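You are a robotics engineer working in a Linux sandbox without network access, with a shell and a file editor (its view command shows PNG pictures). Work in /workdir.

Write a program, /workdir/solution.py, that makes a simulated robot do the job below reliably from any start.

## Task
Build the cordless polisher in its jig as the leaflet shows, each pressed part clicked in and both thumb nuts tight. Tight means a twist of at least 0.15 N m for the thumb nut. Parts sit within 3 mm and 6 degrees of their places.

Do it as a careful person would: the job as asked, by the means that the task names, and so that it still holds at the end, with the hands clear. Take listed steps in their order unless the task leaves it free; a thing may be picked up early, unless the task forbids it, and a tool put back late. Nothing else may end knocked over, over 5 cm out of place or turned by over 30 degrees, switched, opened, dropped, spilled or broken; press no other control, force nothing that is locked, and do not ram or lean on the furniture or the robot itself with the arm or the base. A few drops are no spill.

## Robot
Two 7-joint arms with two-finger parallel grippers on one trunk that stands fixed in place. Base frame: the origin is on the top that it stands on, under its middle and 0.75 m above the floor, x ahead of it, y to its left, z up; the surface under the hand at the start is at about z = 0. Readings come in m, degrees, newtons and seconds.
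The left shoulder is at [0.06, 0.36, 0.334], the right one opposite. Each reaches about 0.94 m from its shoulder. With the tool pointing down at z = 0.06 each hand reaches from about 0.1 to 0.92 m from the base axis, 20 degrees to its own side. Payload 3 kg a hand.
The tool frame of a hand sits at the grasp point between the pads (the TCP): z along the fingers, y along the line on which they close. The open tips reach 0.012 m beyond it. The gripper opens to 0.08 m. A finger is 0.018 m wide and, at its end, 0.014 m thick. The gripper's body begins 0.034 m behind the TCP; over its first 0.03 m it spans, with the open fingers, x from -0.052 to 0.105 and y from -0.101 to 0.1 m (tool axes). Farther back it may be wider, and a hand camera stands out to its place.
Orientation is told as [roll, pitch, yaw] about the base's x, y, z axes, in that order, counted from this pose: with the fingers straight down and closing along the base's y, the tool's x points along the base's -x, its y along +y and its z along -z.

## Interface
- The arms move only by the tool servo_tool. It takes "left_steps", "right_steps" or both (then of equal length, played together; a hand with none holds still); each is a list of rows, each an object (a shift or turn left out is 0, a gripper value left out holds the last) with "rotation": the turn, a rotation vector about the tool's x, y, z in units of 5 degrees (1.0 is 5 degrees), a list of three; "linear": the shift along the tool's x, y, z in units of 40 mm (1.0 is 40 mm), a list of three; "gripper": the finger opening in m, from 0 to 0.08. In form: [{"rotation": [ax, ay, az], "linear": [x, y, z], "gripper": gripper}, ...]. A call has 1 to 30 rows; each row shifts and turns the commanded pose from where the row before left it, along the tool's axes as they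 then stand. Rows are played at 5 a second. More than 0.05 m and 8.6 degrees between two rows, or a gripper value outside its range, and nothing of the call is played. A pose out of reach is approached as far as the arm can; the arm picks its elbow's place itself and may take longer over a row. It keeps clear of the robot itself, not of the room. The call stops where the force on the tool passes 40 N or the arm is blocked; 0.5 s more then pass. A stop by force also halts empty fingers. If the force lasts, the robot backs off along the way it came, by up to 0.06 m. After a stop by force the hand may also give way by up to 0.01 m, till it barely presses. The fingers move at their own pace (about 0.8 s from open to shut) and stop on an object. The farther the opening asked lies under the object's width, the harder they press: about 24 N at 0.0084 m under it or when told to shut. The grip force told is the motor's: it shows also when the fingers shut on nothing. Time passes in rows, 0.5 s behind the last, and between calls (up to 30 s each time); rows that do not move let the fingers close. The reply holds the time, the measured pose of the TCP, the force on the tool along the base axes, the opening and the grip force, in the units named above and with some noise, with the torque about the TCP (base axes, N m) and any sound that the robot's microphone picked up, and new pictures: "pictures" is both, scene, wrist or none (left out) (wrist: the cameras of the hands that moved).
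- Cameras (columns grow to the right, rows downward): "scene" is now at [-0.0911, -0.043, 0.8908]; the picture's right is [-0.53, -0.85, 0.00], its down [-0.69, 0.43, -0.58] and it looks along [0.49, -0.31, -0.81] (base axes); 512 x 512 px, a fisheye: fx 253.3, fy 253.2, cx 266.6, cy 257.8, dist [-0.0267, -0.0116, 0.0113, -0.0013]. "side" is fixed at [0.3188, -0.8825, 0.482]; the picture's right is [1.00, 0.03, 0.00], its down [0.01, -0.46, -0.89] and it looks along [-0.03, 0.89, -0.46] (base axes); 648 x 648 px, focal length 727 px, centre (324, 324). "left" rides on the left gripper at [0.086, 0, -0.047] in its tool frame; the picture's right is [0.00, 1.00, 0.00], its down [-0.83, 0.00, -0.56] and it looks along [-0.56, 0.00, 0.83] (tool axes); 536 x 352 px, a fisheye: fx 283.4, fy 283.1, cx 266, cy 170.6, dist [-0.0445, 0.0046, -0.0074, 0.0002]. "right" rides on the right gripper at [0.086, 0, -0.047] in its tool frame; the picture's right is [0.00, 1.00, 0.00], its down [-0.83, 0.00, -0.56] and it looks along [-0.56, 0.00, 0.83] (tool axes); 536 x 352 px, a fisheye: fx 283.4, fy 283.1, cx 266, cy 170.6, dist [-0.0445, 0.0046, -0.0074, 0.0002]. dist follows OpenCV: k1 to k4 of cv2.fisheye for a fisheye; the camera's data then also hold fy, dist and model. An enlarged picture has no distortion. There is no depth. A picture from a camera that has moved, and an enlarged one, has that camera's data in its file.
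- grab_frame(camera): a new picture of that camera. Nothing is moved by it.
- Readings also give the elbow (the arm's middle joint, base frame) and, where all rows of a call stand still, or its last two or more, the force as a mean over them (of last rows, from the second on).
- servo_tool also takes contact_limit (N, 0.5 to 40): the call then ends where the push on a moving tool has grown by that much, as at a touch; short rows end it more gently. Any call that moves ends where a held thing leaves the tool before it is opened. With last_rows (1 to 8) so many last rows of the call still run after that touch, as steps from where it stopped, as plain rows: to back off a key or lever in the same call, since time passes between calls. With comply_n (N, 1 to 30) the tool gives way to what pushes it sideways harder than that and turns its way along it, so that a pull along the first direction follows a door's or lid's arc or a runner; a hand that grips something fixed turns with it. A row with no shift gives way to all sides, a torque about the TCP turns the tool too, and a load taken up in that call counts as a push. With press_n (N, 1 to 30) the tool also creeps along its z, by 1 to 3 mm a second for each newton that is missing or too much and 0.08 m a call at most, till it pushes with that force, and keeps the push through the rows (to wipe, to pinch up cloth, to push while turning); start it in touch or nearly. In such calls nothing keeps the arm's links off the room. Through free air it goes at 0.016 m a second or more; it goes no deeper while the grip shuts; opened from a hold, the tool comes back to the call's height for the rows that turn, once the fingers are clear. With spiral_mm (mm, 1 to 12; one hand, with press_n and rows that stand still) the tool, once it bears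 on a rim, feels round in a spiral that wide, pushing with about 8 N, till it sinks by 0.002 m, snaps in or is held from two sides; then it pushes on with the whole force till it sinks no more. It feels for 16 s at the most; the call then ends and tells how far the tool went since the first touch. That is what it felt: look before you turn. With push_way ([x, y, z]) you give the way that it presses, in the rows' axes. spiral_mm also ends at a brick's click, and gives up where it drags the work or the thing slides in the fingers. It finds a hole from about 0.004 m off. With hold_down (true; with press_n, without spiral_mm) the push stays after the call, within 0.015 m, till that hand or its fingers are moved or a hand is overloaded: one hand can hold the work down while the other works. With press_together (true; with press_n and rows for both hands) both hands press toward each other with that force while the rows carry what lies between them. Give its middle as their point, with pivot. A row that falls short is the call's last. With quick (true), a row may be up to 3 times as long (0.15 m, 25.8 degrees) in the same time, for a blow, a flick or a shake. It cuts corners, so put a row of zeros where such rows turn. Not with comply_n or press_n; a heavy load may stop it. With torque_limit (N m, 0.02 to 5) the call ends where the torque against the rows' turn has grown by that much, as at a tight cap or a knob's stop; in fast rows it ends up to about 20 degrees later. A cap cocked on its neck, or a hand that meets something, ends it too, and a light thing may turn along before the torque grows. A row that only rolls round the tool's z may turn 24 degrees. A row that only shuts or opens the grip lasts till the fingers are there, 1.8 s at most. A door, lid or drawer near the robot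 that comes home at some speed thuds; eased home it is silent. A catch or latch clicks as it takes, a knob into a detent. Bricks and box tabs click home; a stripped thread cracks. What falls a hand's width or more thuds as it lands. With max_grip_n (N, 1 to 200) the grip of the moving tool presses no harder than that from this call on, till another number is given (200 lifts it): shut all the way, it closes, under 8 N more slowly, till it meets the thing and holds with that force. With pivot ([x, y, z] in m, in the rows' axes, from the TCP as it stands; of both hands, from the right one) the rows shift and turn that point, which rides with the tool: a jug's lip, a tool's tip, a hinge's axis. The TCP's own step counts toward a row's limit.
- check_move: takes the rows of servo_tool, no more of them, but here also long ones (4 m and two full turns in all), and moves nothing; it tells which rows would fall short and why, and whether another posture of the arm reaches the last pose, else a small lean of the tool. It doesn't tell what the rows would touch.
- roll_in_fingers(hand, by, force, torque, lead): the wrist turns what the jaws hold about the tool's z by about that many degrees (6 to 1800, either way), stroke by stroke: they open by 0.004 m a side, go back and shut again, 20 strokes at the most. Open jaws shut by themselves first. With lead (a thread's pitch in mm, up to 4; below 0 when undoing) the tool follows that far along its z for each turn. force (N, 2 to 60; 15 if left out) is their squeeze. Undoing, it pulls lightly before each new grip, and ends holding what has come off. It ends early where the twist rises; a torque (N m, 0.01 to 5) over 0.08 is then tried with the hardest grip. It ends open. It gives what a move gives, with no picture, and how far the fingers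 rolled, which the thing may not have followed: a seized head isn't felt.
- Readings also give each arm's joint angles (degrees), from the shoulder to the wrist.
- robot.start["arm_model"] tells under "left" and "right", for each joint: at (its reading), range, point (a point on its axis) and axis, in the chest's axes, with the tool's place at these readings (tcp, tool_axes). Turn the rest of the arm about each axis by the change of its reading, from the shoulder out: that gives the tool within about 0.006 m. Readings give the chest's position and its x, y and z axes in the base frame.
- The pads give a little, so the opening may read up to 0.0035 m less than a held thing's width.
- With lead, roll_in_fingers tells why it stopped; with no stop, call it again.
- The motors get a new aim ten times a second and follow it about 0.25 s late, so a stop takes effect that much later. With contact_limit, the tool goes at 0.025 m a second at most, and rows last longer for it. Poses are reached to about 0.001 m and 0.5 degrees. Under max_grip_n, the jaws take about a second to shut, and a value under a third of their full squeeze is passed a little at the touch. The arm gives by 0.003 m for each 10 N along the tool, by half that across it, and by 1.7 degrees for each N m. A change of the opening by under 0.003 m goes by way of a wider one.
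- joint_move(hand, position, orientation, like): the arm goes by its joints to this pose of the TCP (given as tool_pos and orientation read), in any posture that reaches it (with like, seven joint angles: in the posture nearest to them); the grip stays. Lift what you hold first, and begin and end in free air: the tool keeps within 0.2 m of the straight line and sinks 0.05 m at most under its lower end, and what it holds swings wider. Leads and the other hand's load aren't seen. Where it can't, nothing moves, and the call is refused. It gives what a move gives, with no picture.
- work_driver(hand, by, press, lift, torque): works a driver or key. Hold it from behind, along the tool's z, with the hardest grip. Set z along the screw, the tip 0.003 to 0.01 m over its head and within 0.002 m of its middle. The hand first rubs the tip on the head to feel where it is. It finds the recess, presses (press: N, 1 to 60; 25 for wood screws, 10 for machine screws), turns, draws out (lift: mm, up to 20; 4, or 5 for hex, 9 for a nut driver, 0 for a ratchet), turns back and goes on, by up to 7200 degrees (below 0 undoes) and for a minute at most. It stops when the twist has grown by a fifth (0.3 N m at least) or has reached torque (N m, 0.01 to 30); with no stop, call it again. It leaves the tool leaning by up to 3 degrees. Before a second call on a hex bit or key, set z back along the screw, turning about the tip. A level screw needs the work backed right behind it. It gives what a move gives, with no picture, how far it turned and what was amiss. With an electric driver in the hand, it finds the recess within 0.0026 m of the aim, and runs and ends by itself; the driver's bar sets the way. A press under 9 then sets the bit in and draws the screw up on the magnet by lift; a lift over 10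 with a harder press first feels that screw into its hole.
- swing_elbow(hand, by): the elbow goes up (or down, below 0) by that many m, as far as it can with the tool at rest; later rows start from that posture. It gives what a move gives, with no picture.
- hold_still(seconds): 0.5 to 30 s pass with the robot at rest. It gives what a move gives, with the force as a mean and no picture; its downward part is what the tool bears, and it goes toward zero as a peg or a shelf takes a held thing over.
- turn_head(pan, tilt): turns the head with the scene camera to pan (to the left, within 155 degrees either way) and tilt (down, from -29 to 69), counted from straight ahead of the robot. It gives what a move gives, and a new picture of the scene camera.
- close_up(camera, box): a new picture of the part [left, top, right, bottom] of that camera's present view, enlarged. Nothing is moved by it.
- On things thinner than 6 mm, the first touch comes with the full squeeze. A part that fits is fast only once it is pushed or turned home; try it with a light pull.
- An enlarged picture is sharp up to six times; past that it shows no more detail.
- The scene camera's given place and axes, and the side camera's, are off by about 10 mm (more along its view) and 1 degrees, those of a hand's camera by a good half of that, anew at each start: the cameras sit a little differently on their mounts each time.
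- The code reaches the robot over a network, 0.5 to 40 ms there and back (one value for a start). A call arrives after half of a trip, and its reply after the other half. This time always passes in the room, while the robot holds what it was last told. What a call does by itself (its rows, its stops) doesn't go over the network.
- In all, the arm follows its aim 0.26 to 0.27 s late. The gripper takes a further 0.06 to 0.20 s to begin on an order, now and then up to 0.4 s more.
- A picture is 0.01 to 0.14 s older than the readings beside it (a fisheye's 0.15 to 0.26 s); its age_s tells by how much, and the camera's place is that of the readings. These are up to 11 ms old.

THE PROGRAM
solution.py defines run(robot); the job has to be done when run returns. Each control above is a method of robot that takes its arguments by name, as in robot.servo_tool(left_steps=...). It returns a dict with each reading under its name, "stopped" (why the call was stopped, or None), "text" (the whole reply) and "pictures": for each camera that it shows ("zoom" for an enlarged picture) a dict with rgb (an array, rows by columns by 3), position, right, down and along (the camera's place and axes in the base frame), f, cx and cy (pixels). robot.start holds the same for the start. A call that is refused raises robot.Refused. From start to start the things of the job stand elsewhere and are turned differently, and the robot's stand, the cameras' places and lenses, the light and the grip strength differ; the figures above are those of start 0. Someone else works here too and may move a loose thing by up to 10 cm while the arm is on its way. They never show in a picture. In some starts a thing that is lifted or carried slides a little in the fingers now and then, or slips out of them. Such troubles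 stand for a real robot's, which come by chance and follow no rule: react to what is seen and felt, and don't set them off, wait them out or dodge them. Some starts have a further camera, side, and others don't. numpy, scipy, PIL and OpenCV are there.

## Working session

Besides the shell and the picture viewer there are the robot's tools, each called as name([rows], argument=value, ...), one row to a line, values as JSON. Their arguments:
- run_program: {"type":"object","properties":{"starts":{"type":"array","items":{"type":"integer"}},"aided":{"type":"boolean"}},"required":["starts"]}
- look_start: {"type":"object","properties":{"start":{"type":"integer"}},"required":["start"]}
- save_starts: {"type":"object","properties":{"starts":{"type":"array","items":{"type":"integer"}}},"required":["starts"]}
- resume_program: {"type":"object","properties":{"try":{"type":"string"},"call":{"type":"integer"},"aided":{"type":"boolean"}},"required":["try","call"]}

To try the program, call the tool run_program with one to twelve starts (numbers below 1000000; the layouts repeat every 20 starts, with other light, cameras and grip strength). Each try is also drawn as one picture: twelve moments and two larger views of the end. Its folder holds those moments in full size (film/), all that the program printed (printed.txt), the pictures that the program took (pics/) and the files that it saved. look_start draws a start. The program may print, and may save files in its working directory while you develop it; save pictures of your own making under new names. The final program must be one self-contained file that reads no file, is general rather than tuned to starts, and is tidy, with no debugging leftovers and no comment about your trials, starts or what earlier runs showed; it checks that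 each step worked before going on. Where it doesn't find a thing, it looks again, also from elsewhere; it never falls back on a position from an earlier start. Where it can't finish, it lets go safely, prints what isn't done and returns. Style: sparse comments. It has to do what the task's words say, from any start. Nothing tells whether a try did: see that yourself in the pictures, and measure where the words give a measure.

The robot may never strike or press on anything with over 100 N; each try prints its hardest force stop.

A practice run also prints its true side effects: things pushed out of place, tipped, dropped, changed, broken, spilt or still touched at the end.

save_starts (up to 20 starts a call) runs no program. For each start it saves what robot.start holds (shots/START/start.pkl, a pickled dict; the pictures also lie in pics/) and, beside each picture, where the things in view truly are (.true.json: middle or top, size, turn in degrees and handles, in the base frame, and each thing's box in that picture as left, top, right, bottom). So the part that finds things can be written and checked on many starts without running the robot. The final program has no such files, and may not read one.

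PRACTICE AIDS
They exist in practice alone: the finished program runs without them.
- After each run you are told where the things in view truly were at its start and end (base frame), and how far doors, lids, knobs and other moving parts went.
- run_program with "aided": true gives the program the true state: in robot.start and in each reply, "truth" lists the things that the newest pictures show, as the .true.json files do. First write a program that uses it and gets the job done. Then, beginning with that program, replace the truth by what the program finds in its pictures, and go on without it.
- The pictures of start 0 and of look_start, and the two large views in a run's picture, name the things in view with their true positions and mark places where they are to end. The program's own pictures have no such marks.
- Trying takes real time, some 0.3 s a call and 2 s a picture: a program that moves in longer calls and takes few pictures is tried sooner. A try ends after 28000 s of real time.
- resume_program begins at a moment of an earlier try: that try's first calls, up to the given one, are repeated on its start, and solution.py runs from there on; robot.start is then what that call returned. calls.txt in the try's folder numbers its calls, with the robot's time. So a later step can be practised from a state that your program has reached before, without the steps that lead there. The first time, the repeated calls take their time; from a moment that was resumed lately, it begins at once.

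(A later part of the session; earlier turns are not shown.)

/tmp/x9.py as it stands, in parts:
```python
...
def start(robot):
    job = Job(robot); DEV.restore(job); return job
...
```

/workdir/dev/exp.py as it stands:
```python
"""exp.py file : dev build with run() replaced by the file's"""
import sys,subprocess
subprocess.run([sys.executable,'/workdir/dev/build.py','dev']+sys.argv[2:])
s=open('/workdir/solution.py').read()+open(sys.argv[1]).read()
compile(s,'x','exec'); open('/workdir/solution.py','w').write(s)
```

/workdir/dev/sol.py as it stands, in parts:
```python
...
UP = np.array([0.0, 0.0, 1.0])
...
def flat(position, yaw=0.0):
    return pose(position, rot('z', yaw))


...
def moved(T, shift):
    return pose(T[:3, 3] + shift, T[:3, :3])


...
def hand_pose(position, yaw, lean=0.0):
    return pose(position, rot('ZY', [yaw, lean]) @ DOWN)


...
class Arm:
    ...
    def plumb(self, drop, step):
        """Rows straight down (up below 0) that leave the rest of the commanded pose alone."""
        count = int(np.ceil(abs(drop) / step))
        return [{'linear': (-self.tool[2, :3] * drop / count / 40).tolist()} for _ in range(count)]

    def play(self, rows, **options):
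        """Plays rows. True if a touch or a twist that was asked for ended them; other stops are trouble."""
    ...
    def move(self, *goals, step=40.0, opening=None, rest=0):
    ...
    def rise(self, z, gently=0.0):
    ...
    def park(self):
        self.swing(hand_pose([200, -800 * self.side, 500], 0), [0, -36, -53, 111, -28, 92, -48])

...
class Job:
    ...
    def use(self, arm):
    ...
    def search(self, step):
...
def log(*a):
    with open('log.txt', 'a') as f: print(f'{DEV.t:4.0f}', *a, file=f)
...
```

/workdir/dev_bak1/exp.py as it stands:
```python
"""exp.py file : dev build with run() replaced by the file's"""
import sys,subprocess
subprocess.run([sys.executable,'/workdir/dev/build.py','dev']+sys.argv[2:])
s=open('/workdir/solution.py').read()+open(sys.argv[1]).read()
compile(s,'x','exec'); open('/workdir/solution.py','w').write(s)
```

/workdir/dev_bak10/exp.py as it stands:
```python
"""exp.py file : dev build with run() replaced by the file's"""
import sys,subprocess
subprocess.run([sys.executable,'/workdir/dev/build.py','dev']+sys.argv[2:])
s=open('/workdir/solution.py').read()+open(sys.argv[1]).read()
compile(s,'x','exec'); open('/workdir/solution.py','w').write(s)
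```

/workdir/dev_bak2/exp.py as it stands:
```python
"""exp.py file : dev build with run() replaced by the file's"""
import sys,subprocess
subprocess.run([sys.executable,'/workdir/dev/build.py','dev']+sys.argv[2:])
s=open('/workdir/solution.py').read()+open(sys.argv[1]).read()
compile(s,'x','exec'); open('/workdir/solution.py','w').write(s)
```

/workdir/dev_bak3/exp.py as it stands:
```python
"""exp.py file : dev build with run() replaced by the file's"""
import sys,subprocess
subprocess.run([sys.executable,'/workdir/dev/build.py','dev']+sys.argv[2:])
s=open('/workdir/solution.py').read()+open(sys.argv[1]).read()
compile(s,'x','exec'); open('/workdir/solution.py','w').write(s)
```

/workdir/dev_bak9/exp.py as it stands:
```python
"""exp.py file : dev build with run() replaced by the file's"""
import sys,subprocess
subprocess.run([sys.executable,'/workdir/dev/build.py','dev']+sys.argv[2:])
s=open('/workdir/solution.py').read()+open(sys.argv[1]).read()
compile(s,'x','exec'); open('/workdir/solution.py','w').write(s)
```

run_program(starts=[0,1,5,6], aided=true)

```text
start 0: the program ran to its end; ended at 100 s after 78 calls; force stops 0; side effects: none; picture: runs/050_start0/film.png
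truly, at the start (base frame, m): ball bearing middle [0.307, 0.155, 0.012], turned -90.0 degrees; spindle bush middle [0.227, 0.215, 0.012], turned -90.0 degrees; motor middle [0.227, 0.285, 0.017], turned -90.0 degrees; battery pack middle [0.302, 0.355, 0.016], turned -90.0 degrees; top shell middle [0.316, -0.327, 0.018], turned -90.0 degrees; balance ring middle [0.227, 0.355, 0.012], turned -90.0 degrees; geared spindle middle [0.232, 0.155, 0.035], turned -90.0 degrees; speed control middle [0.307, 0.215, 0.028], turned -90.0 degrees; switch middle [0.307, 0.27, 0.028], turned -90.0 degrees; thumb nut middle [0.227, -0.21, 0.012], turned -90.0 degrees; thumb nut middle [0.227, -0.265, 0.012], turned -90.0 degrees; speed wheel middle [0.209, 0.06, 0.012], turned -90.0 degrees; power button middle [0.209, -0.12, 0.012], turned -90.0 degrees; backing plate middle [0.23, -0.345, 0.02], turned -90.0 degrees; polishing pad middle [0.23, -0.43, 0.017], turned -90.0 degrees; white helmet right vent slider middle [0.702, -0.182, 0.246], slid to -0.0 (shut 0.0, open 0.009)
truly, at the end (base frame, m): ball bearing middle [0.307, 0.155, 0.012], turned -90.0 degrees; spindle bush middle [0.227, 0.215, 0.012], turned -90.0 degrees; motor middle [0.227, 0.285, 0.017], turned -90.0 degrees; battery pack middle [0.302, 0.355, 0.016], turned -90.0 degrees; top shell middle [0.316, -0.327, 0.018], turned -90.0 degrees; balance ring middle [0.227, 0.355, 0.012], turned -90.0 degrees; geared spindle middle [0.232, 0.155, 0.035], turned -90.0 degrees; speed control middle [0.307, 0.215, 0.028], turned -90.0 degrees; switch middle [0.307, 0.27, 0.028], turned -90.0 degrees; thumb nut middle [0.227, -0.21, 0.012], turned -90.0 degrees; thumb nut middle [0.227, -0.265, 0.012], turned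 -90.0 degrees; speed wheel middle [0.209, 0.06, 0.012], turned -90.0 degrees; power button middle [0.209, -0.12, 0.012], turned -90.0 degrees; backing plate middle [0.23, -0.345, 0.02], turned -90.0 degrees; polishing pad middle [0.23, -0.43, 0.017], turned -90.0 degrees; polisher housing middle [0.272, -0.03, 0.03], turned -90.0 degrees
truly, parts that move: white helmet right vent slider slides from 0 (shut) to 9 (open) mm: -0 at the start, -0 to -0 on the way, -0 at the end

start 1: the program ran to its end; ended at 112 s after 84 calls; force stops 0; side effects: none; picture: runs/050_start1/film.png
truly, at the start (base frame, m): ball bearing middle [0.307, 0.155, 0.012], turned -90.0 degrees; spindle bush middle [0.227, 0.215, 0.012], turned -90.0 degrees; motor middle [0.227, 0.285, 0.017], turned -90.0 degrees; battery pack middle [0.302, 0.355, 0.016], turned -90.0 degrees; top shell middle [0.316, -0.327, 0.018], turned -90.0 degrees; balance ring middle [0.227, 0.355, 0.012], turned -90.0 degrees; geared spindle middle [0.232, 0.155, 0.035], turned -90.0 degrees; speed control middle [0.307, 0.215, 0.028], turned -90.0 degrees; switch middle [0.307, 0.27, 0.028], turned -90.0 degrees; thumb nut middle [0.227, -0.21, 0.012], turned -90.0 degrees; thumb nut middle [0.227, -0.265, 0.012], turned -90.0 degrees; speed wheel middle [0.209, 0.06, 0.012], turned -90.0 degrees; power button middle [0.209, -0.12, 0.012], turned -90.0 degrees; backing plate middle [0.23, -0.345, 0.02], turned -90.0 degrees; polishing pad middle [0.23, -0.43, 0.017], turned -90.0 degrees; white helmet right vent slider middle [0.702, -0.182, 0.246], slid to -0.0 (shut 0.0, open 0.009)
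truly, at the end (base frame, m): ball bearing middle [0.307, 0.155, 0.012], turned -90.0 degrees; spindle bush middle [0.227, 0.215, 0.012], turned -90.0 degrees; motor middle [0.227, 0.285, 0.017], turned -90.0 degrees; battery pack middle [0.302, 0.355, 0.016], turned -90.0 degrees; top shell middle [0.316, -0.327, 0.018], turned -90.0 degrees; balance ring middle [0.227, 0.355, 0.012], turned -90.0 degrees; geared spindle middle [0.232, 0.155, 0.035], turned -90.0 degrees; speed control middle [0.307, 0.215, 0.028], turned -90.0 degrees; switch middle [0.307, 0.27, 0.028], turned -90.0 degrees; thumb nut middle [0.227, -0.21, 0.012], turned -90.0 degrees; thumb nut middle [0.227, -0.265, 0.012], turned -90.0 degrees; speed wheel middle [0.209, 0.06, 0.012], turned -90.0 degrees; power button middle [0.209, -0.12, 0.012], turned -90.0 degrees; backing plate middle [0.23, -0.345, 0.02], turned -90.0 degrees; polishing pad middle [0.23, -0.43, 0.017], turned -90.0 degrees; polisher housing middle [0.272, -0.03, 0.03], turned -90.0 degrees
truly, parts that move: white helmet right vent slider slides from 0 (shut) to 9 (open) mm: -0 at the start, -0 to -0 on the way, -0 at the end; red helmet visor turns from 0 (shut) to 75 (open) degrees: 39.6 at the start, 39.6 to 39.6 on the way, 39.6 at the end

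start 5: the program ran to its end; ended at 109 s after 83 calls; force stops 0; side effects: none; picture: runs/050_start5/film.png
truly, at the start (base frame, m): ball bearing middle [0.307, 0.155, 0.012], turned -90.0 degrees; spindle bush middle [0.227, 0.215, 0.012], turned -90.0 degrees; motor middle [0.227, 0.285, 0.017], turned -90.0 degrees; battery pack middle [0.302, 0.355, 0.016], turned -90.0 degrees; top shell middle [0.316, -0.327, 0.018], turned -90.0 degrees; balance ring middle [0.227, 0.355, 0.012], turned -90.0 degrees; geared spindle middle [0.232, 0.155, 0.035], turned -90.0 degrees; speed control middle [0.307, 0.215, 0.028], turned -90.0 degrees; switch middle [0.307, 0.27, 0.028], turned -90.0 degrees; thumb nut middle [0.227, -0.21, 0.012], turned -90.0 degrees; thumb nut middle [0.227, -0.265, 0.012], turned -90.0 degrees; speed wheel middle [0.209, 0.06, 0.012], turned -90.0 degrees; power button middle [0.209, -0.12, 0.012], turned -90.0 degrees; backing plate middle [0.23, -0.345, 0.02], turned -90.0 degrees; polishing pad middle [0.23, -0.43, 0.017], turned -90.0 degrees; red helmet right vent slider middle [0.643, 0.419, 0.207], slid to -0.0 (shut 0.0, open 0.009)
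truly, at the end (base frame, m): ball bearing middle [0.307, 0.155, 0.012], turned -90.0 degrees; spindle bush middle [0.227, 0.215, 0.012], turned -90.0 degrees; motor middle [0.227, 0.285, 0.017], turned -90.0 degrees; battery pack middle [0.302, 0.355, 0.016], turned -90.0 degrees; top shell middle [0.316, -0.327, 0.018], turned -90.0 degrees; balance ring middle [0.227, 0.355, 0.012], turned -90.0 degrees; geared spindle middle [0.232, 0.155, 0.035], turned -90.0 degrees; speed control middle [0.307, 0.215, 0.028], turned -90.0 degrees; switch middle [0.307, 0.27, 0.028], turned -90.0 degrees; thumb nut middle [0.227, -0.21, 0.012], turned -90.0 degrees; thumb nut middle [0.227, -0.265, 0.012], turned -90.0 degrees; speed wheel middle [0.209, 0.06, 0.012], turned -90.0 degrees; power button middle [0.209, -0.12, 0.012], turned -90.0 degrees; backing plate middle [0.23, -0.345, 0.02], turned -90.0 degrees; polishing pad middle [0.23, -0.43, 0.017], turned -90.0 degrees; polisher housing middle [0.272, -0.03, 0.03], turned -90.0 degrees
truly, parts that move: red helmet right vent slider slides from 0 (shut) to 9 (open) mm: -0 at the start, -0 to -0 on the way, -0 at the end; white helmet right vent slider slides from 0 (shut) to 9 (open) mm: -0 at the start, -0 to -0 on the way, -0 at the end

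start 6: the program ran to its end; ended at 110 s after 87 calls; force stops 0; side effects: none; picture: runs/050_start6/film.png
truly, at the start (base frame, m): ball bearing middle [0.307, 0.155, 0.012], turned -90.0 degrees; spindle bush middle [0.227, 0.215, 0.012], turned -90.0 degrees; motor middle [0.227, 0.285, 0.017], turned -90.0 degrees; battery pack middle [0.302, 0.355, 0.016], turned -90.0 degrees; top shell middle [0.316, -0.327, 0.018], turned -90.0 degrees; balance ring middle [0.227, 0.355, 0.012], turned -90.0 degrees; geared spindle middle [0.232, 0.155, 0.035], turned -90.0 degrees; speed control middle [0.307, 0.215, 0.028], turned -90.0 degrees; switch middle [0.307, 0.27, 0.028], turned -90.0 degrees; thumb nut middle [0.227, -0.21, 0.012], turned -90.0 degrees; thumb nut middle [0.227, -0.265, 0.012], turned -90.0 degrees; speed wheel middle [0.209, 0.06, 0.012], turned -90.0 degrees; power button middle [0.209, -0.12, 0.012], turned -90.0 degrees; backing plate middle [0.23, -0.345, 0.02], turned -90.0 degrees; polishing pad middle [0.23, -0.43, 0.017], turned -90.0 degrees; white helmet right vent slider middle [0.702, -0.182, 0.246], slid to -0.0 (shut 0.0, open 0.009)
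truly, at the end (base frame, m): ball bearing middle [0.307, 0.155, 0.012], turned -90.0 degrees; spindle bush middle [0.227, 0.215, 0.012], turned -90.0 degrees; motor middle [0.227, 0.285, 0.017], turned -90.0 degrees; battery pack middle [0.302, 0.355, 0.016], turned -90.0 degrees; top shell middle [0.316, -0.327, 0.018], turned -90.0 degrees; balance ring middle [0.227, 0.355, 0.012], turned -90.0 degrees; geared spindle middle [0.232, 0.155, 0.035], turned -90.0 degrees; speed control middle [0.307, 0.215, 0.028], turned -90.0 degrees; switch middle [0.307, 0.27, 0.028], turned -90.0 degrees; thumb nut middle [0.227, -0.21, 0.012], turned -90.0 degrees; thumb nut middle [0.227, -0.265, 0.012], turned -90.0 degrees; speed wheel middle [0.209, 0.06, 0.012], turned -90.0 degrees; power button middle [0.209, -0.12, 0.012], turned -90.0 degrees; backing plate middle [0.23, -0.345, 0.02], turned -90.0 degrees; polishing pad middle [0.23, -0.43, 0.017], turned -90.0 degrees; polisher housing middle [0.272, -0.03, 0.03], turned -90.0 degrees
truly, parts that move: white helmet right vent slider slides from 0 (shut) to 9 (open) mm: -0 at the start, -0 to -0 on the way, -0 at the end
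```

```bash
cd /workdir; for s in 0 1; do cut -c5-130 runs/050_start$s/log.txt | grep -v settle; done
```

```text
 VAR right [272. -57.  75.] 0
 [272.4 -57.2  77.3] [ 33.8   6.4  18.9 160.8  -8.9  13.4 -28.8]
    [0.  0.2 0.2] [0.  0.  0.  0.  0.1 0.  0. ] [ 0.1  0.  90.1]
    [0.  0.2 0.2] [0.  0.  0.  0.  0.1 0.  0. ] [ 0.1  0.  90.1]
    [ 0.1  0.2 -1. ] [ 0.1  0.2 -0.2  0.  -0.3 -0.2  0.2] [ 0.1  0.1 90.1]
    [ 0.1  0.2 -0.8] [ 0.1  0.2 -0.2  0.  -0.3 -0.2  0.2] [ 0.1  0.  90.1]
    [ 0.1  0.2 -0.8] [ 0.1  0.2 -0.2  0.  -0.3 -0.2  0.2] [ 0.1  0.  90.1]
    [ 0.1  0.2 -0.9] [ 0.1  0.2 -0.2  0.  -0.3 -0.2  0.2] [ 0.1  0.  90.1]
    [ 0.1  0.2 -0.9] [ 0.1  0.2 -0.2  0.  -0.3 -0.2  0.2] [ 0.1  0.  90.1]
    [ 0.   0.3 -2.3] [ 0.2  0.5 -0.4 -0.1 -0.7 -0.4  0.5] [ 0.1  0.  90.1]
    [ 0.   0.3 -2.2] [ 0.2  0.4 -0.4 -0.1 -0.7 -0.4  0.5] [ 0.1  0.  90.1]
    [ 0.   0.3 -2.2] [ 0.2  0.5 -0.4 -0.1 -0.7 -0.4  0.5] [ 0.1  0.  90.1]
 VAR right [272. -57.  75.] 1
 [271.5 -56.7  77.6] [ 34.1   6.3  18.7 160.9  -9.3  13.2 -28.1]
    [ 0.  -0.1  0. ] [0.  0.  0.  0.1 0.  0.  0. ] [-0.1  0.  89.9]
    [ 0.  -0.1  0. ] [0.  0.  0.  0.1 0.  0.  0. ] [-0.1  0.  89.9]
    [ 0.1 -0.2 -1.2] [ 0.1  0.3 -0.2  0.  -0.4 -0.2  0.3] [-0.1  0.  89.9]
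    [ 0.1 -0.2 -1.1] [ 0.1  0.2 -0.1  0.  -0.4 -0.2  0.3] [-0.1  0.  89.9]
    [ 0.1 -0.2 -1.1] [ 0.1  0.2 -0.1  0.  -0.4 -0.2  0.3] [-0.1  0.  89.9]
    [ 0.6 -0.4 -1.6] [ 0.1  0.3 -0.3  0.  -0.6 -0.3  0.3] [-0.1  0.  89.9]
    [ 0.6 -0.4 -1.6] [ 0.1  0.4 -0.3  0.  -0.6 -0.3  0.3] [-0.1  0.  89.9]
    [ 0.6 -0.3 -2.5] [ 0.2  0.6 -0.5 -0.1 -1.  -0.5  0.6] [-0.1  0.  89.9]
    [ 0.7 -0.3 -2.4] [ 0.2  0.6 -0.5 -0.1 -0.9 -0.5  0.6] [-0.1  0.  89.9]
    [ 0.6 -0.3 -2.4] [ 0.2  0.6 -0.5 -0.1 -0.9 -0.5  0.6] [-0.1  0.  89.9]
 VAR right [272. -57.  75.] 2
 [272.2 -57.   77.1] [ 31.9   6.5  20.6 160.9  -9.5  13.1 -28.1]
    [ 0.  -0.1 -1.2] [ 0.1  0.3 -0.2  0.  -0.4 -0.2  0.2] [ 0.1 -0.2 89.7]
    [ 0.1  0.2 -2.3] [ 0.2  0.5 -0.4 -0.1 -0.8 -0.4  0.6] [ 0.1 -0.2 89.8]
    [-0.1  0.1 -3.1] [ 0.3  0.8 -0.6 -0.2 -1.2 -0.6  0.9] [ 0.1 -0.2 89.8]
    [-0.1  0.  -3.1] [ 0.3  0.8 -0.6 -0.1 -1.2 -0.6  0.9] [ 0.1 -0.2 89.7]
    [ 0.4  0.2 -4.5] [ 0.5  1.1 -1.  -0.2 -1.8 -0.8  1.3] [ 0.1 -0.2 89.7]
 VAR right [272.  80.  95.] 0
 [271.7  79.3  98.6] [ 42.5  16.1  20.1 139.6 -12.3  25.7 -17.2]
    [0.1 0.  0. ] [0.  0.  0.  0.  0.1 0.  0. ] [ 0.1 -0.1 90.2]
    [0.1 0.  0.1] [0.  0.  0.  0.  0.1 0.  0. ] [ 0.1 -0.1 90.2]
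    [ 0.2  0.1 -1.2] [ 0.   0.2 -0.1 -0.1 -0.1 -0.1  0.1] [ 0.1 -0.1 90.2]
    [ 0.2  0.1 -1.2] [ 0.   0.2 -0.1  0.  -0.1 -0.1  0.1] [ 0.1 -0.1 90.2]
    [ 0.2  0.1 -1.2] [ 0.   0.2 -0.1  0.  -0.1 -0.1  0.1] [ 0.1 -0.1 90.2]
    [ 0.1  0.  -2.1] [ 0.1  0.3 -0.1 -0.1 -0.2 -0.3  0.2] [ 0.1 -0.1 90.2]
    [ 0.1  0.  -2. ] [ 0.1  0.3 -0.1 -0.1 -0.2 -0.2  0.2] [ 0.1 -0.1 90.2]
    [ 0.1  0.  -2. ] [ 0.1  0.3 -0.1 -0.1 -0.2 -0.2  0.2] [ 0.1 -0.1 90.2]
    [ 0.1  0.1 -3.1] [ 0.2  0.5 -0.2 -0.1 -0.4 -0.4  0.3] [ 0.1 -0.1 90.2]
    [ 0.1  0.1 -3.1] [ 0.2  0.5 -0.2 -0.1 -0.4 -0.4  0.3] [ 0.1 -0.1 90.2]
 VAR right [272.  80.  95.] 1
 [272.4  78.9  98.6] [ 41.4  16.3  21.  139.4 -12.8  26.2 -16.8]
    [0.1 0.1 0.1] [0.  0.  0.1 0.  0.  0.  0. ] [ 0.3  0.1 90. ]
    [0.1 0.1 0.1] [0.  0.  0.1 0.  0.  0.  0. ] [ 0.3  0.1 90. ]
    [-0.6  0.4 -1.2] [ 0.2  0.1  0.  -0.1 -0.1 -0.1  0.2] [ 0.3  0.1 90. ]
    [-0.6  0.4 -1.2] [ 0.2  0.1  0.  -0.1 -0.1 -0.1  0.2] [ 0.3  0.1 90. ]
    [-0.6  0.4 -1.2] [ 0.2  0.1  0.  -0.1 -0.1 -0.1  0.2] [ 0.3  0.1 90. ]
    [-0.6  0.7 -2.1] [ 0.2  0.3 -0.1 -0.1 -0.3 -0.2  0.3] [ 0.3  0.1 90. ]
    [-0.6  0.7 -2. ] [ 0.2  0.3 -0.1 -0.1 -0.3 -0.2  0.3] [ 0.3  0.1 90. ]
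    [-0.6  0.7 -2. ] [ 0.2  0.3 -0.1 -0.1 -0.3 -0.2  0.3] [ 0.3  0.1 90. ]
    [ 0.1 -0.2 -3.3] [ 0.2  0.4 -0.2 -0.1 -0.4 -0.4  0.3] [ 0.3  0.1 90. ]
    [ 0.  -0.1 -3.3] [ 0.2  0.4 -0.2 -0.1 -0.4 -0.4  0.3] [ 0.3  0.1 90. ]
 VAR right [272.  80.  95.] 2
 [271.8  80.1  98. ] [ 42.8  16.3  19.8 139.5 -12.6  25.6 -16.6]
    [ 0.  0. -1.] [ 0.1  0.1 -0.1  0.  -0.1 -0.2  0.2] [ 0.  -0.2 89.8]
    [-0.1  0.  -2.1] [ 0.1  0.3 -0.1 -0.1 -0.3 -0.3  0.3] [ 0.  -0.2 89.8]
    [ 0.2  0.2 -3.6] [ 0.2  0.5 -0.2 -0.1 -0.4 -0.5  0.4] [ 0.  -0.2 89.8]
    [ 0.2  0.3 -4.3] [ 0.3  0.7 -0.3 -0.2 -0.6 -0.6  0.5] [ 0.  -0.2 89.8]
    [-0.1  0.4 -5.6] [ 0.4  0.8 -0.4 -0.2 -0.7 -0.7  0.6] [ 0.  -0.2 89.8]
 VAR left [272. -57.  75.] 0
 [272.9 -56.2  79.3] [ 61.   15.8   1.7 143.3  -1.2  20.8 -26.1]
    [ 0.4 -0.1 -1.1] [ 0.   0.2  0.   0.   0.  -0.2  0. ] [  0.   -0.1 -89.8]
    [ 0.4 -0.1 -1. ] [ 0.   0.2  0.   0.   0.  -0.2  0. ] [  0.   -0.1 -89.8]
    [ 0.4 -0.1 -1. ] [ 0.   0.2  0.   0.   0.  -0.2  0. ] [  0.   -0.1 -89.8]
    [ 0.4 -0.1 -1. ] [ 0.   0.2  0.   0.   0.  -0.2  0. ] [  0.   -0.1 -89.8]
    [ 0.1  0.1 -2.2] [ 0.   0.4  0.   0.   0.  -0.3  0. ] [  0.   -0.1 -89.8]
    [ 0.7 -0.5 -2.3] [-0.1  0.4  0.  -0.1  0.  -0.3  0. ] [  0.   -0.1 -89.8]
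    [ 0.3 -0.5 -2.1] [-0.1  0.4  0.  -0.1  0.  -0.3  0. ] [  0.   -0.1 -89.8]
    [ 0.5 -0.4 -3. ] [-0.1  0.6  0.  -0.1 -0.1 -0.4  0. ] [  0.   -0.1 -89.8]
    [ 0.5 -0.4 -3. ] [-0.1  0.5  0.  -0.1 -0.1 -0.4  0. ] [  0.   -0.1 -89.8]
    [ 0.5 -0.4 -3. ] [-0.1  0.5  0.  -0.1 -0.1 -0.4  0. ] [  0.   -0.1 -89.8]
    SHORT [-0.9  0.  -5.1] [ 61.   14.4   1.9 143.5  -0.6  22.1 -26.2] ['t: 27.9']
 VAR left [272. -57.  75.] 1
 [273.3 -56.   78.2] [ 61.   16.    1.7 143.3  -1.7  20.8 -25.7]
    [ 0.  -0.1  0.2] [ 0.   0.   0.   0.   0.  -0.1  0. ] [  0.2   0.  -89.9]
    [ 0.  -0.1  0.1] [ 0.   0.   0.   0.   0.  -0.1  0. ] [  0.2   0.  -89.9]
    [-0.1 -0.4 -0.9] [ 0.   0.2  0.  -0.1  0.  -0.2  0.1] [  0.1   0.  -89.9]
    [-0.1 -0.4 -0.8] [ 0.   0.1  0.  -0.1  0.  -0.2  0.1] [  0.2   0.  -89.9]
    [-0.1 -0.4 -0.8] [ 0.   0.1  0.  -0.1  0.  -0.2  0.1] [  0.2   0.  -89.9]
    [-0.1 -0.4 -0.8] [ 0.   0.1  0.  -0.1  0.  -0.2  0.1] [  0.2   0.  -89.9]
    [ 0.  -0.3 -2.1] [ 0.   0.3 -0.1 -0.1 -0.1 -0.4  0.1] [  0.1   0.  -89.9]
    [ 0.  -0.3 -1.9] [ 0.   0.3 -0.1 -0.1 -0.1 -0.4  0.1] [  0.2   0.  -89.9]
    [ 0.  -0.3 -2. ] [ 0.   0.3 -0.1 -0.1 -0.1 -0.3  0.1] [  0.2   0.  -89.9]
    [-0.3 -0.4 -3. ] [ 0.   0.5 -0.1 -0.1 -0.1 -0.5  0.1] [  0.2   0.  -89.9]
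 VAR left [272. -57.  75.] 2
 [272.3 -57.6  78.1] [ 62.5  16.    0.5 143.4   0.2  20.  -26.9]
    [-0.1  0.1 -0.9] [ 0.   0.2  0.   0.   0.  -0.1  0. ] [  0.   -0.6 -89.6]
    [-0.1  0.1 -1.7] [ 0.   0.3  0.   0.   0.  -0.3  0. ] [  0.   -0.6 -89.6]
    [ 0.2  0.  -3. ] [ 0.   0.5  0.   0.   0.  -0.4  0. ] [  0.   -0.6 -89.6]
    [-0.3 -1.  -3.7] [ 0.1  0.8  0.  -0.2  0.  -0.5  0.2] [  0.1  -0.6 -89.6]
    [ 0.1  0.2 -4.9] [ 0.   0.9  0.  -0.1  0.  -0.7  0. ] [  0.   -0.6 -89.6]
 VAR left [272.  80.  95.] 0
 [270.8  78.5  98.3] [ 50.7  -0.9   2.4 164.8  -0.6  16.  -36.6]
    [0.7 1.  0. ] [ 0.  -0.1 -0.1  0.1  0.1  0.  -0.1] [  0.2   0.  -90.2]
    [ 0.6  1.  -1. ] [-0.1  0.2 -0.1  0.1  0.  -0.2 -0.1] [  0.2   0.  -90.2]
    [ 0.6  1.  -1. ] [-0.1  0.2 -0.1  0.1  0.  -0.2 -0.1] [  0.2   0.  -90.2]
    [ 0.6  1.  -1. ] [-0.1  0.2 -0.1  0.1  0.  -0.2 -0.1] [  0.2   0.  -90.2]
    [ 0.6  1.  -1. ] [-0.1  0.2 -0.1  0.1  0.  -0.2 -0.1] [  0.2   0.  -90.2]
    [ 0.2  0.1 -1. ] [ 0.   0.2  0.   0.   0.  -0.2  0.1] [  0.2   0.  -90.2]
    [ 0.3  0.4 -2.2] [ 0.   0.5  0.   0.   0.  -0.4  0.1] [  0.2   0.1 -90.2]
    [ 0.3  0.3 -2.1] [ 0.   0.5  0.   0.   0.  -0.4  0.1] [  0.2   0.  -90.2]
    [ 0.3  0.3 -2.1] [ 0.   0.5  0.   0.   0.  -0.4  0.1] [  0.2   0.  -90.2]
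    [ 0.6  1.3 -3.3] [-0.1  0.7 -0.1  0.  -0.1 -0.7  0. ] [  0.2   0.1 -90.2]
 VAR left [272.  80.  95.] 1
 [270.9  79.7  99.8] [ 50.8  -1.3   2.2 164.9  -0.5  16.3 -36.2]
    [-0.5 -1.2  0.1] [0.1 0.1 0.1 0.  0.  0.  0.1] [  0.2   0.1 -89.7]
    [-1.2 -0.5 -1.3] [ 0.1  0.2  0.2  0.1  0.  -0.3  0.2] [  0.2   0.1 -89.7]
    [-0.1 -0.8 -1.3] [ 0.   0.3  0.1 -0.1  0.  -0.2  0.1] [  0.2   0.1 -89.7]
    [-0.3 -1.2 -2.1] [ 0.   0.6  0.1 -0.1 -0.1 -0.4  0.2] [  0.2   0.1 -89.7]
    [ 0.   0.  -2.3] [ 0.   0.5  0.1  0.  -0.1 -0.5  0. ] [  0.2   0.1 -89.8]
    [ 0.1 -0.1 -2.3] [ 0.   0.5  0.1  0.  -0.1 -0.5  0. ] [  0.2   0.1 -89.7]
    [-0.4 -1.1 -2.2] [ 0.   0.6  0.1 -0.1 -0.1 -0.4  0.2] [  0.2   0.1 -89.7]
    [-0.4 -1.  -3.6] [ 0.   0.8  0.1 -0.1 -0.1 -0.7  0.2] [  0.2   0.1 -89.7]
    [-0.4 -1.1 -3.4] [ 0.   0.8  0.1 -0.1 -0.1 -0.7  0.2] [  0.2   0.1 -89.7]
    [-1.1 -0.4 -3.5] [ 0.   0.7  0.2  0.1 -0.1 -0.7  0.3] [  0.2   0.1 -89.7]
 VAR left [272.  80.  95.] 2
 [271.8  79.7  97.4] [ 50.7  -0.7   2.2 164.7  -0.8  16.  -36.4]
    [ 0.1  0.  -1.1] [ 0.   0.3  0.   0.  -0.1 -0.2  0.1] [  0.2   0.2 -90. ]
    [ 0.  -0.2 -2.2] [-0.1  0.5  0.   0.  -0.1 -0.4  0.1] [  0.2   0.2 -90. ]
    [-0.1  0.  -3.1] [-0.1  0.7  0.   0.  -0.2 -0.7  0.1] [  0.2   0.2 -90. ]
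    [ 0.2 -0.1 -4.2] [-0.1  1.   0.  -0.1 -0.2 -0.9  0.2] [  0.2   0.2 -90. ]
    [ 0.4 -0.1 -5.2] [-0.1  1.2  0.  -0.1 -0.3 -1.1  0.2] [  0.2   0.2 -90. ]
```

```bash
cd /workdir; cat > /tmp/x10.py <<'E'
def run(robot):
    import os, re
    n = int(re.search(r'start(\d+)', os.getcwd())[1])
    job = Job(robot)
    for arm in job.arms: arm.rise(420)
    job.arms[n % 2].park(); job.housing = flat([272, -30, 6], 90)
    job.use(job.arms[1 - n % 2]); arm = job.arm
    for top in (np.array([272, -57, 75.]), np.array([272, 80, 95.])):
        for var in range(2):
            arm.move(hand_pose([240, 150 * arm.side, 120], 110 * arm.side))
            goal = hand_pose(top, 90 * arm.side); arm.move(goal, step=25, rest=3)
            def err(): return ' '.join('%4.1f' % v for v in (arm.tool - goal)[:3, 3])
            out = [err()]
            for i in range(3):
                rows = arm.rows([moved(goal, 4 * UP)]) if i else arm.plumb(-4, 5)
                arm.play(rows + arm.plumb(4, 5)); out.append(err())
            log('HOP ', arm.hand, top, ' | '.join(out))
            for name, f in (('plain', lambda: arm.play(arm.plumb(5, 5))), ('lim5', lambda: arm.play(arm.plumb(4.9, 5), contact_limit=4)), ('lim1.5', lambda: arm.play(arm.plumb(5, 1.5), contact_limit=4))):
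                out = []
                for i in range(2):
                    f(); out.append(err()); arm.play(arm.plumb(-5, 5)); out.append(err())
                log('%-6s' % name, ' | '.join(out))
            out = []
            for i in range(3): arm.play([{}]); out.append(err())
            log('rest  ', ' | '.join(out))
E
python dev/exp.py /tmp/x10.py
```

```text
(no output)
```

run_program(starts=[0,1,5], aided=true)

```text
start 0: the program ran to its end; ended at 83 s after 84 calls; force stops 0; side effects: none; picture: runs/051_start0/film.png
truly, at the start (base frame, m): ball bearing middle [0.307, 0.155, 0.012], turned -90.0 degrees; spindle bush middle [0.227, 0.215, 0.012], turned -90.0 degrees; motor middle [0.227, 0.285, 0.017], turned -90.0 degrees; battery pack middle [0.302, 0.355, 0.016], turned -90.0 degrees; top shell middle [0.316, -0.327, 0.018], turned -90.0 degrees; balance ring middle [0.227, 0.355, 0.012], turned -90.0 degrees; geared spindle middle [0.232, 0.155, 0.035], turned -90.0 degrees; speed control middle [0.307, 0.215, 0.028], turned -90.0 degrees; switch middle [0.307, 0.27, 0.028], turned -90.0 degrees; thumb nut middle [0.227, -0.21, 0.012], turned -90.0 degrees; thumb nut middle [0.227, -0.265, 0.012], turned -90.0 degrees; speed wheel middle [0.209, 0.06, 0.012], turned -90.0 degrees; power button middle [0.209, -0.12, 0.012], turned -90.0 degrees; backing plate middle [0.23, -0.345, 0.02], turned -90.0 degrees; polishing pad middle [0.23, -0.43, 0.017], turned -90.0 degrees; white helmet right vent slider middle [0.702, -0.182, 0.246], slid to -0.0 (shut 0.0, open 0.009)
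truly, at the end (base frame, m): ball bearing middle [0.307, 0.155, 0.012], turned -90.0 degrees; spindle bush middle [0.227, 0.215, 0.012], turned -90.0 degrees; motor middle [0.227, 0.285, 0.017], turned -90.0 degrees; battery pack middle [0.302, 0.355, 0.016], turned -90.0 degrees; top shell middle [0.316, -0.327, 0.018], turned -90.0 degrees; balance ring middle [0.227, 0.355, 0.012], turned -90.0 degrees; geared spindle middle [0.232, 0.155, 0.035], turned -90.0 degrees; speed control middle [0.307, 0.215, 0.028], turned -90.0 degrees; switch middle [0.307, 0.27, 0.028], turned -90.0 degrees; thumb nut middle [0.227, -0.21, 0.012], turned -90.0 degrees; thumb nut middle [0.227, -0.265, 0.012], turned -90.0 degrees; speed wheel middle [0.209, 0.06, 0.012], turned -90.0 degrees; power button middle [0.209, -0.12, 0.012], turned -90.0 degrees; backing plate middle [0.23, -0.345, 0.02], turned -90.0 degrees; polishing pad middle [0.23, -0.43, 0.017], turned -90.0 degrees; polisher housing middle [0.272, -0.03, 0.03], turned -90.0 degrees
truly, parts that move: white helmet right vent slider slides from 0 (shut) to 9 (open) mm: -0 at the start, -0 to -0 on the way, -0 at the end

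start 1: the program ran to its end; ended at 88 s after 84 calls; force stops 0; side effects: none; picture: runs/051_start1/film.png
truly, at the start (base frame, m): ball bearing middle [0.307, 0.155, 0.012], turned -90.0 degrees; spindle bush middle [0.227, 0.215, 0.012], turned -90.0 degrees; motor middle [0.227, 0.285, 0.017], turned -90.0 degrees; battery pack middle [0.302, 0.355, 0.016], turned -90.0 degrees; top shell middle [0.316, -0.327, 0.018], turned -90.0 degrees; balance ring middle [0.227, 0.355, 0.012], turned -90.0 degrees; geared spindle middle [0.232, 0.155, 0.035], turned -90.0 degrees; speed control middle [0.307, 0.215, 0.028], turned -90.0 degrees; switch middle [0.307, 0.27, 0.028], turned -90.0 degrees; thumb nut middle [0.227, -0.21, 0.012], turned -90.0 degrees; thumb nut middle [0.227, -0.265, 0.012], turned -90.0 degrees; speed wheel middle [0.209, 0.06, 0.012], turned -90.0 degrees; power button middle [0.209, -0.12, 0.012], turned -90.0 degrees; backing plate middle [0.23, -0.345, 0.02], turned -90.0 degrees; polishing pad middle [0.23, -0.43, 0.017], turned -90.0 degrees; white helmet right vent slider middle [0.702, -0.182, 0.246], slid to -0.0 (shut 0.0, open 0.009)
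truly, at the end (base frame, m): ball bearing middle [0.307, 0.155, 0.012], turned -90.0 degrees; spindle bush middle [0.227, 0.215, 0.012], turned -90.0 degrees; motor middle [0.227, 0.285, 0.017], turned -90.0 degrees; battery pack middle [0.302, 0.355, 0.016], turned -90.0 degrees; top shell middle [0.316, -0.327, 0.018], turned -90.0 degrees; balance ring middle [0.227, 0.355, 0.012], turned -90.0 degrees; geared spindle middle [0.232, 0.155, 0.035], turned -90.0 degrees; speed control middle [0.307, 0.215, 0.028], turned -90.0 degrees; switch middle [0.307, 0.27, 0.028], turned -90.0 degrees; thumb nut middle [0.227, -0.21, 0.012], turned -90.0 degrees; thumb nut middle [0.227, -0.265, 0.012], turned -90.0 degrees; speed wheel middle [0.209, 0.06, 0.012], turned -90.0 degrees; power button middle [0.209, -0.12, 0.012], turned -90.0 degrees; backing plate middle [0.23, -0.345, 0.02], turned -90.0 degrees; polishing pad middle [0.23, -0.43, 0.017], turned -90.0 degrees; polisher housing middle [0.272, -0.03, 0.03], turned -90.0 degrees
truly, parts that move: white helmet right vent slider slides from 0 (shut) to 9 (open) mm: -0 at the start, -0 to -0 on the way, -0 at the end; red helmet visor turns from 0 (shut) to 75 (open) degrees: 39.6 at the start, 39.6 to 39.6 on the way, 39.6 at the end

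start 5: the program ran to its end; ended at 87 s after 84 calls; force stops 0; side effects: none; picture: runs/051_start5/film.png
truly, at the start (base frame, m): ball bearing middle [0.307, 0.155, 0.012], turned -90.0 degrees; spindle bush middle [0.227, 0.215, 0.012], turned -90.0 degrees; motor middle [0.227, 0.285, 0.017], turned -90.0 degrees; battery pack middle [0.302, 0.355, 0.016], turned -90.0 degrees; top shell middle [0.316, -0.327, 0.018], turned -90.0 degrees; balance ring middle [0.227, 0.355, 0.012], turned -90.0 degrees; geared spindle middle [0.232, 0.155, 0.035], turned -90.0 degrees; speed control middle [0.307, 0.215, 0.028], turned -90.0 degrees; switch middle [0.307, 0.27, 0.028], turned -90.0 degrees; thumb nut middle [0.227, -0.21, 0.012], turned -90.0 degrees; thumb nut middle [0.227, -0.265, 0.012], turned -90.0 degrees; speed wheel middle [0.209, 0.06, 0.012], turned -90.0 degrees; power button middle [0.209, -0.12, 0.012], turned -90.0 degrees; backing plate middle [0.23, -0.345, 0.02], turned -90.0 degrees; polishing pad middle [0.23, -0.43, 0.017], turned -90.0 degrees; red helmet right vent slider middle [0.643, 0.419, 0.207], slid to -0.0 (shut 0.0, open 0.009)
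truly, at the end (base frame, m): ball bearing middle [0.307, 0.155, 0.012], turned -90.0 degrees; spindle bush middle [0.227, 0.215, 0.012], turned -90.0 degrees; motor middle [0.227, 0.285, 0.017], turned -90.0 degrees; battery pack middle [0.302, 0.355, 0.016], turned -90.0 degrees; top shell middle [0.316, -0.327, 0.018], turned -90.0 degrees; balance ring middle [0.227, 0.355, 0.012], turned -90.0 degrees; geared spindle middle [0.232, 0.155, 0.035], turned -90.0 degrees; speed control middle [0.307, 0.215, 0.028], turned -90.0 degrees; switch middle [0.307, 0.27, 0.028], turned -90.0 degrees; thumb nut middle [0.227, -0.21, 0.012], turned -90.0 degrees; thumb nut middle [0.227, -0.265, 0.012], turned -90.0 degrees; speed wheel middle [0.209, 0.06, 0.012], turned -90.0 degrees; power button middle [0.209, -0.12, 0.012], turned -90.0 degrees; backing plate middle [0.23, -0.345, 0.02], turned -90.0 degrees; polishing pad middle [0.23, -0.43, 0.017], turned -90.0 degrees; polisher housing middle [0.272, -0.03, 0.03], turned -90.0 degrees
truly, parts that move: red helmet right vent slider slides from 0 (shut) to 9 (open) mm: -0 at the start, -0 to -0 on the way, -0 at the end; white helmet right vent slider slides from 0 (shut) to 9 (open) mm: -0 at the start, -0 to -0 on the way, -0 at the end
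```

```bash
cd /workdir; for s in 0 1 5; do cut -c5-130 runs/051_start$s/log.txt | grep -v settle; done
```

```text
 HOP  right [272. -57.  75.]  0.1 -0.5 -0.7 | -0.2 -1.0 -0.5 |  0.4  0.2 -0.2 | -0.3  0.0  0.4
 plain  -0.2  0.4 -4.6 |  0.0  0.9  0.1 |  0.5  0.6 -4.9 |  0.8  0.6 -0.2
 lim5    0.6  1.0 -5.2 | -0.1 -0.1  0.1 |  0.0  0.2 -4.4 |  0.1  0.0  0.0
 lim1.5  0.0  0.3 -4.6 |  0.6  1.0  0.7 | -0.1  0.7 -4.2 | -0.4  0.5  0.8
 rest   -0.2  0.6  0.8 | -0.2  0.6  0.8 | -0.2  0.6  0.8
 HOP  right [272. -57.  75.] -1.6 -0.6 -0.5 | -0.6 -0.8 -1.2 |  0.7  0.0 -0.1 | -0.6  0.0 -0.4
 plain  -0.1  0.0 -4.1 | -0.3 -0.1 -0.4 |  0.2  0.1 -4.5 | -0.7 -0.5  0.5
 lim5    0.0  0.8 -4.4 | -0.2  0.6 -0.3 |  0.1  0.7 -4.5 | -0.7 -0.5 -0.6
 lim1.5  0.0  0.4 -4.7 | -0.4  0.0  0.4 |  0.2  0.1 -4.6 | -0.1 -0.1  0.5
 rest    0.1  0.0  0.5 |  0.1  0.0  0.5 |  0.1  0.0  0.5
 HOP  right [272.  80.  95.]  0.8 -1.1 -0.5 |  0.7 -1.4  0.8 |  0.5  0.7 -0.2 | -0.5  0.1 -0.7
 plain  -1.0  0.6 -5.8 | -1.2 -0.5 -0.9 | -1.0 -0.6 -6.1 | -0.7  0.4 -0.7
 lim5   -0.7  0.2 -5.3 | -0.9 -0.4 -0.3 | -0.7 -0.4 -5.2 | -1.1 -0.4 -0.1
 lim1.5 -0.6 -0.3 -4.8 | -0.9  0.0 -0.3 | -0.4 -0.5 -5.0 | -1.3  0.2  0.4
 rest   -1.1  0.3  0.5 | -1.1  0.3  0.5 | -1.1  0.3  0.5
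 HOP  right [272.  80.  95.] -0.6 -0.7 -0.5 | -0.6 -0.7 -1.0 |  0.0  0.1 -0.4 |  0.0 -0.5  0.5
 plain   0.1  0.0 -4.7 |  0.2 -0.3 -0.1 |  0.0  0.1 -5.4 |  0.0 -0.5  0.1
 lim5    0.1 -0.1 -4.7 |  0.1 -0.2  0.5 |  0.1 -0.3 -4.7 |  0.3 -0.5  0.3
 lim1.5  0.1 -0.2 -4.2 |  0.1 -0.4  1.0 | -0.3 -0.2 -3.8 | -0.1 -0.2  1.4
 rest   -0.2 -0.1  1.2 | -0.2 -0.1  1.2 | -0.2 -0.1  1.2
 HOP  left [272. -57.  75.]  0.2  1.1  1.8 |  1.2  0.4  1.0 | -0.4 -0.2  0.0 |  0.8  0.2  0.9
 plain   0.3 -1.0 -3.4 |  0.7  0.2  0.5 |  0.8  0.0 -3.9 |  0.6  0.1  0.6
 lim5    0.8 -0.1 -3.9 |  0.7  0.3  0.8 |  0.8 -0.3 -3.9 |  0.3  0.0  0.9
 lim1.5  0.8 -0.5 -2.4 |  0.8 -0.1  1.2 |  1.0 -0.6 -2.7 |  0.1 -1.4  2.0
 rest    0.1 -1.2  1.9 |  0.1 -1.2  1.9 |  0.1 -1.2  1.9
 HOP  left [272. -57.  75.]  1.2 -1.5 -1.1 |  0.3 -0.9 -1.6 |  0.7  0.6 -0.6 | -0.3  0.8  0.1
 plain  -0.5 -0.4 -4.5 | -1.7  0.3  0.1 | -0.8  0.2 -5.1 | -0.9  0.2 -0.3
 lim5   -0.1  0.8 -4.7 | -1.1 -0.1  0.1 | -0.6  0.7 -5.0 | -1.3 -0.1 -0.1
 lim1.5 -1.4 -0.2 -3.8 | -1.9 -0.1  0.9 | -1.5 -0.5 -3.8 | -1.3 -0.3  0.8
 rest   -1.2 -0.5  0.8 | -1.2 -0.5  0.9 | -1.2 -0.5  0.9
 HOP  left [272.  80.  95.] -0.1  1.7 -0.8 |  0.5  2.1 -1.7 | -0.1 -0.3  0.1 |  0.4  0.0 -0.9
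 plain   0.8 -0.2 -5.3 |  0.5  0.1 -0.5 |  0.6 -0.2 -5.0 |  1.3 -0.5 -0.7
 lim5    0.7 -0.5 -4.9 |  0.8 -0.4 -0.9 |  0.7 -0.6 -4.9 |  0.5 -0.1 -0.1
 lim1.5  1.2 -0.3 -5.2 |  1.3 -0.3 -0.6 |  1.5 -0.8 -5.2 |  1.2 -0.1  0.0
 rest    1.2 -0.1 -0.1 |  1.2 -0.1 -0.1 |  1.2 -0.1 -0.1
 HOP  left [272.  80.  95.] -1.7  0.6  0.3 | -1.1  1.2 -0.5 |  0.5 -1.1  0.5 | -0.3  0.0 -0.3
 plain   0.5  0.6 -4.9 |  0.2  0.9  0.3 | -1.4 -0.2 -4.1 | -1.2  0.2  0.3
 lim5   -0.5 -0.6 -4.6 | -1.9  0.4  0.2 | -1.8  0.0 -4.4 | -1.7  0.3 -0.3
 lim1.5 -0.1  0.5 -4.0 | -0.5  0.5  0.3 | -0.4  0.4 -4.8 | -1.1  0.2  0.6
 rest   -1.0  0.4  0.4 | -1.0  0.4  0.4 | -1.0  0.3  0.4
 HOP  left [272. -57.  75.] -0.5  1.2 -0.7 | -0.6  0.5 -0.3 |  1.1 -0.9 -0.1 | -0.8 -0.1  0.2
 plain  -0.6 -0.4 -5.2 | -0.8  0.0 -0.1 | -0.3 -0.8 -4.8 | -0.5 -0.5 -0.2
 lim5   -0.8  0.4 -4.4 | -1.1  0.5  0.6 | -0.9  0.1 -3.8 | -1.2  0.6  0.7
 lim1.5 -0.6  0.3 -3.8 | -1.1  0.5  1.2 | -1.5  0.5 -3.4 | -1.5  0.2  0.5
 rest   -1.3  0.1  0.5 | -1.3  0.1  0.5 | -1.3  0.1  0.5
 HOP  left [272. -57.  75.] -0.6 -0.3 -0.5 | -0.7  0.7 -0.9 | -0.4 -0.2 -0.3 | -0.6 -0.3  0.8
 plain  -0.6  0.6 -4.5 | -0.7 -0.2  0.3 | -0.8  0.6 -4.5 | -1.0  1.0  0.3
 lim5    0.1  0.7 -3.8 |  0.3 -0.1  0.6 |  0.1  0.6 -4.1 |  0.2  1.0  0.1
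 lim1.5 -0.1  0.3 -5.1 |  0.0  0.7  0.6 |  0.1 -0.1 -4.5 |  0.1  0.5  1.3
 rest    0.1  0.2  1.3 |  0.1  0.2  1.3 |  0.1  0.2  1.3
 HOP  left [272.  80.  95.]  0.5  0.0 -2.2 |  1.6  1.2 -1.8 | -0.7 -1.4  0.4 | -0.8  0.6 -0.4
 plain  -0.7  0.1 -5.1 | -0.9  0.4 -1.2 | -0.4  0.2 -5.2 | -0.9  0.8 -1.0
 lim5   -0.8  0.6 -6.0 | -1.2  1.0 -1.1 | -0.7  0.3 -5.9 | -1.2  0.7 -0.7
 lim1.5 -1.0  1.4 -5.5 | -1.1  0.5 -1.0 | -0.5  0.3 -4.9 |  0.3  0.5 -0.6
 rest    0.3  0.5 -0.6 |  0.3  0.5 -0.6 |  0.3  0.5 -0.6
 HOP  left [272.  80.  95.] -0.7  0.1 -0.9 |  0.5  0.1 -0.7 |  0.8  0.5 -0.4 | -0.4  0.3  0.1
 plain  -0.3  0.2 -4.2 | -0.5  0.1 -0.4 | -0.1 -0.5 -5.1 | -0.5 -0.5 -0.4
 lim5   -0.4 -0.5 -4.9 | -0.4 -0.5  0.1 | -0.2 -0.8 -4.9 | -0.5 -0.6 -0.1
 lim1.5 -0.4 -0.8 -3.8 | -0.6 -0.6  0.1 | -0.9  0.3 -5.0 | -0.8  0.2  0.2
 rest   -0.6  0.1  0.4 | -0.6  0.2  0.3 | -0.6  0.2  0.3
```

```bash
cd /workdir; cat > /tmp/x10.py <<'E'
def run(robot):
    import os, re
    n = int(re.search(r'start(\d+)', os.getcwd())[1])
    job = Job(robot)
    for arm in job.arms: arm.rise(420)
    job.arms[1].park(); job.housing = flat([272, -30, 6], 90)
    job.use(job.arms[0]); arm = job.arm
    for top in (np.array([272, -57, 85.]), np.array([272, 80, 95.])):
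        for var in range(2):
            arm.move(hand_pose([240, 150 * arm.side, 120], 110 * arm.side))
            goal = hand_pose(top, 90 * arm.side); arm.move(goal, step=25, rest=3)
            def err(): return ' '.join('%4.1f' % v for v in (arm.tool - goal)[:3, 3])
            out = [err()]; opt = dict(comply_n=30)
            for i in range(4):
                arm.play(arm.rows([goal]), **opt); out.append(err())
            log('SET ', arm.hand, top, ' | '.join(out))
            for name, f in (('plain', lambda: arm.play(arm.plumb(5, 1), **opt)), ('lim', lambda: arm.play(arm.plumb(5, 1.5), contact_limit=4, **opt))):
                out = []
                try:
                    for i in range(2):
                        f(); out.append(err()); arm.play(arm.plumb(-5, 5), **opt); out.append(err())
                except Trouble as t: out.append(str(t))
                log('%-6s' % name, ' | '.join(out))
            out = []
            for i in range(7): arm.play(arm.plumb(0.3, 1), **opt); out.append(err())
            log('creep ', ' | '.join(out))
    arm.rise(220); goal = arm.tool; out = []
    arm.play([{}], press_n=1); log('press', err(), job.link.reply['text'][:200])
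E
python dev/exp.py /tmp/x10.py
```

```text
(no output)
```

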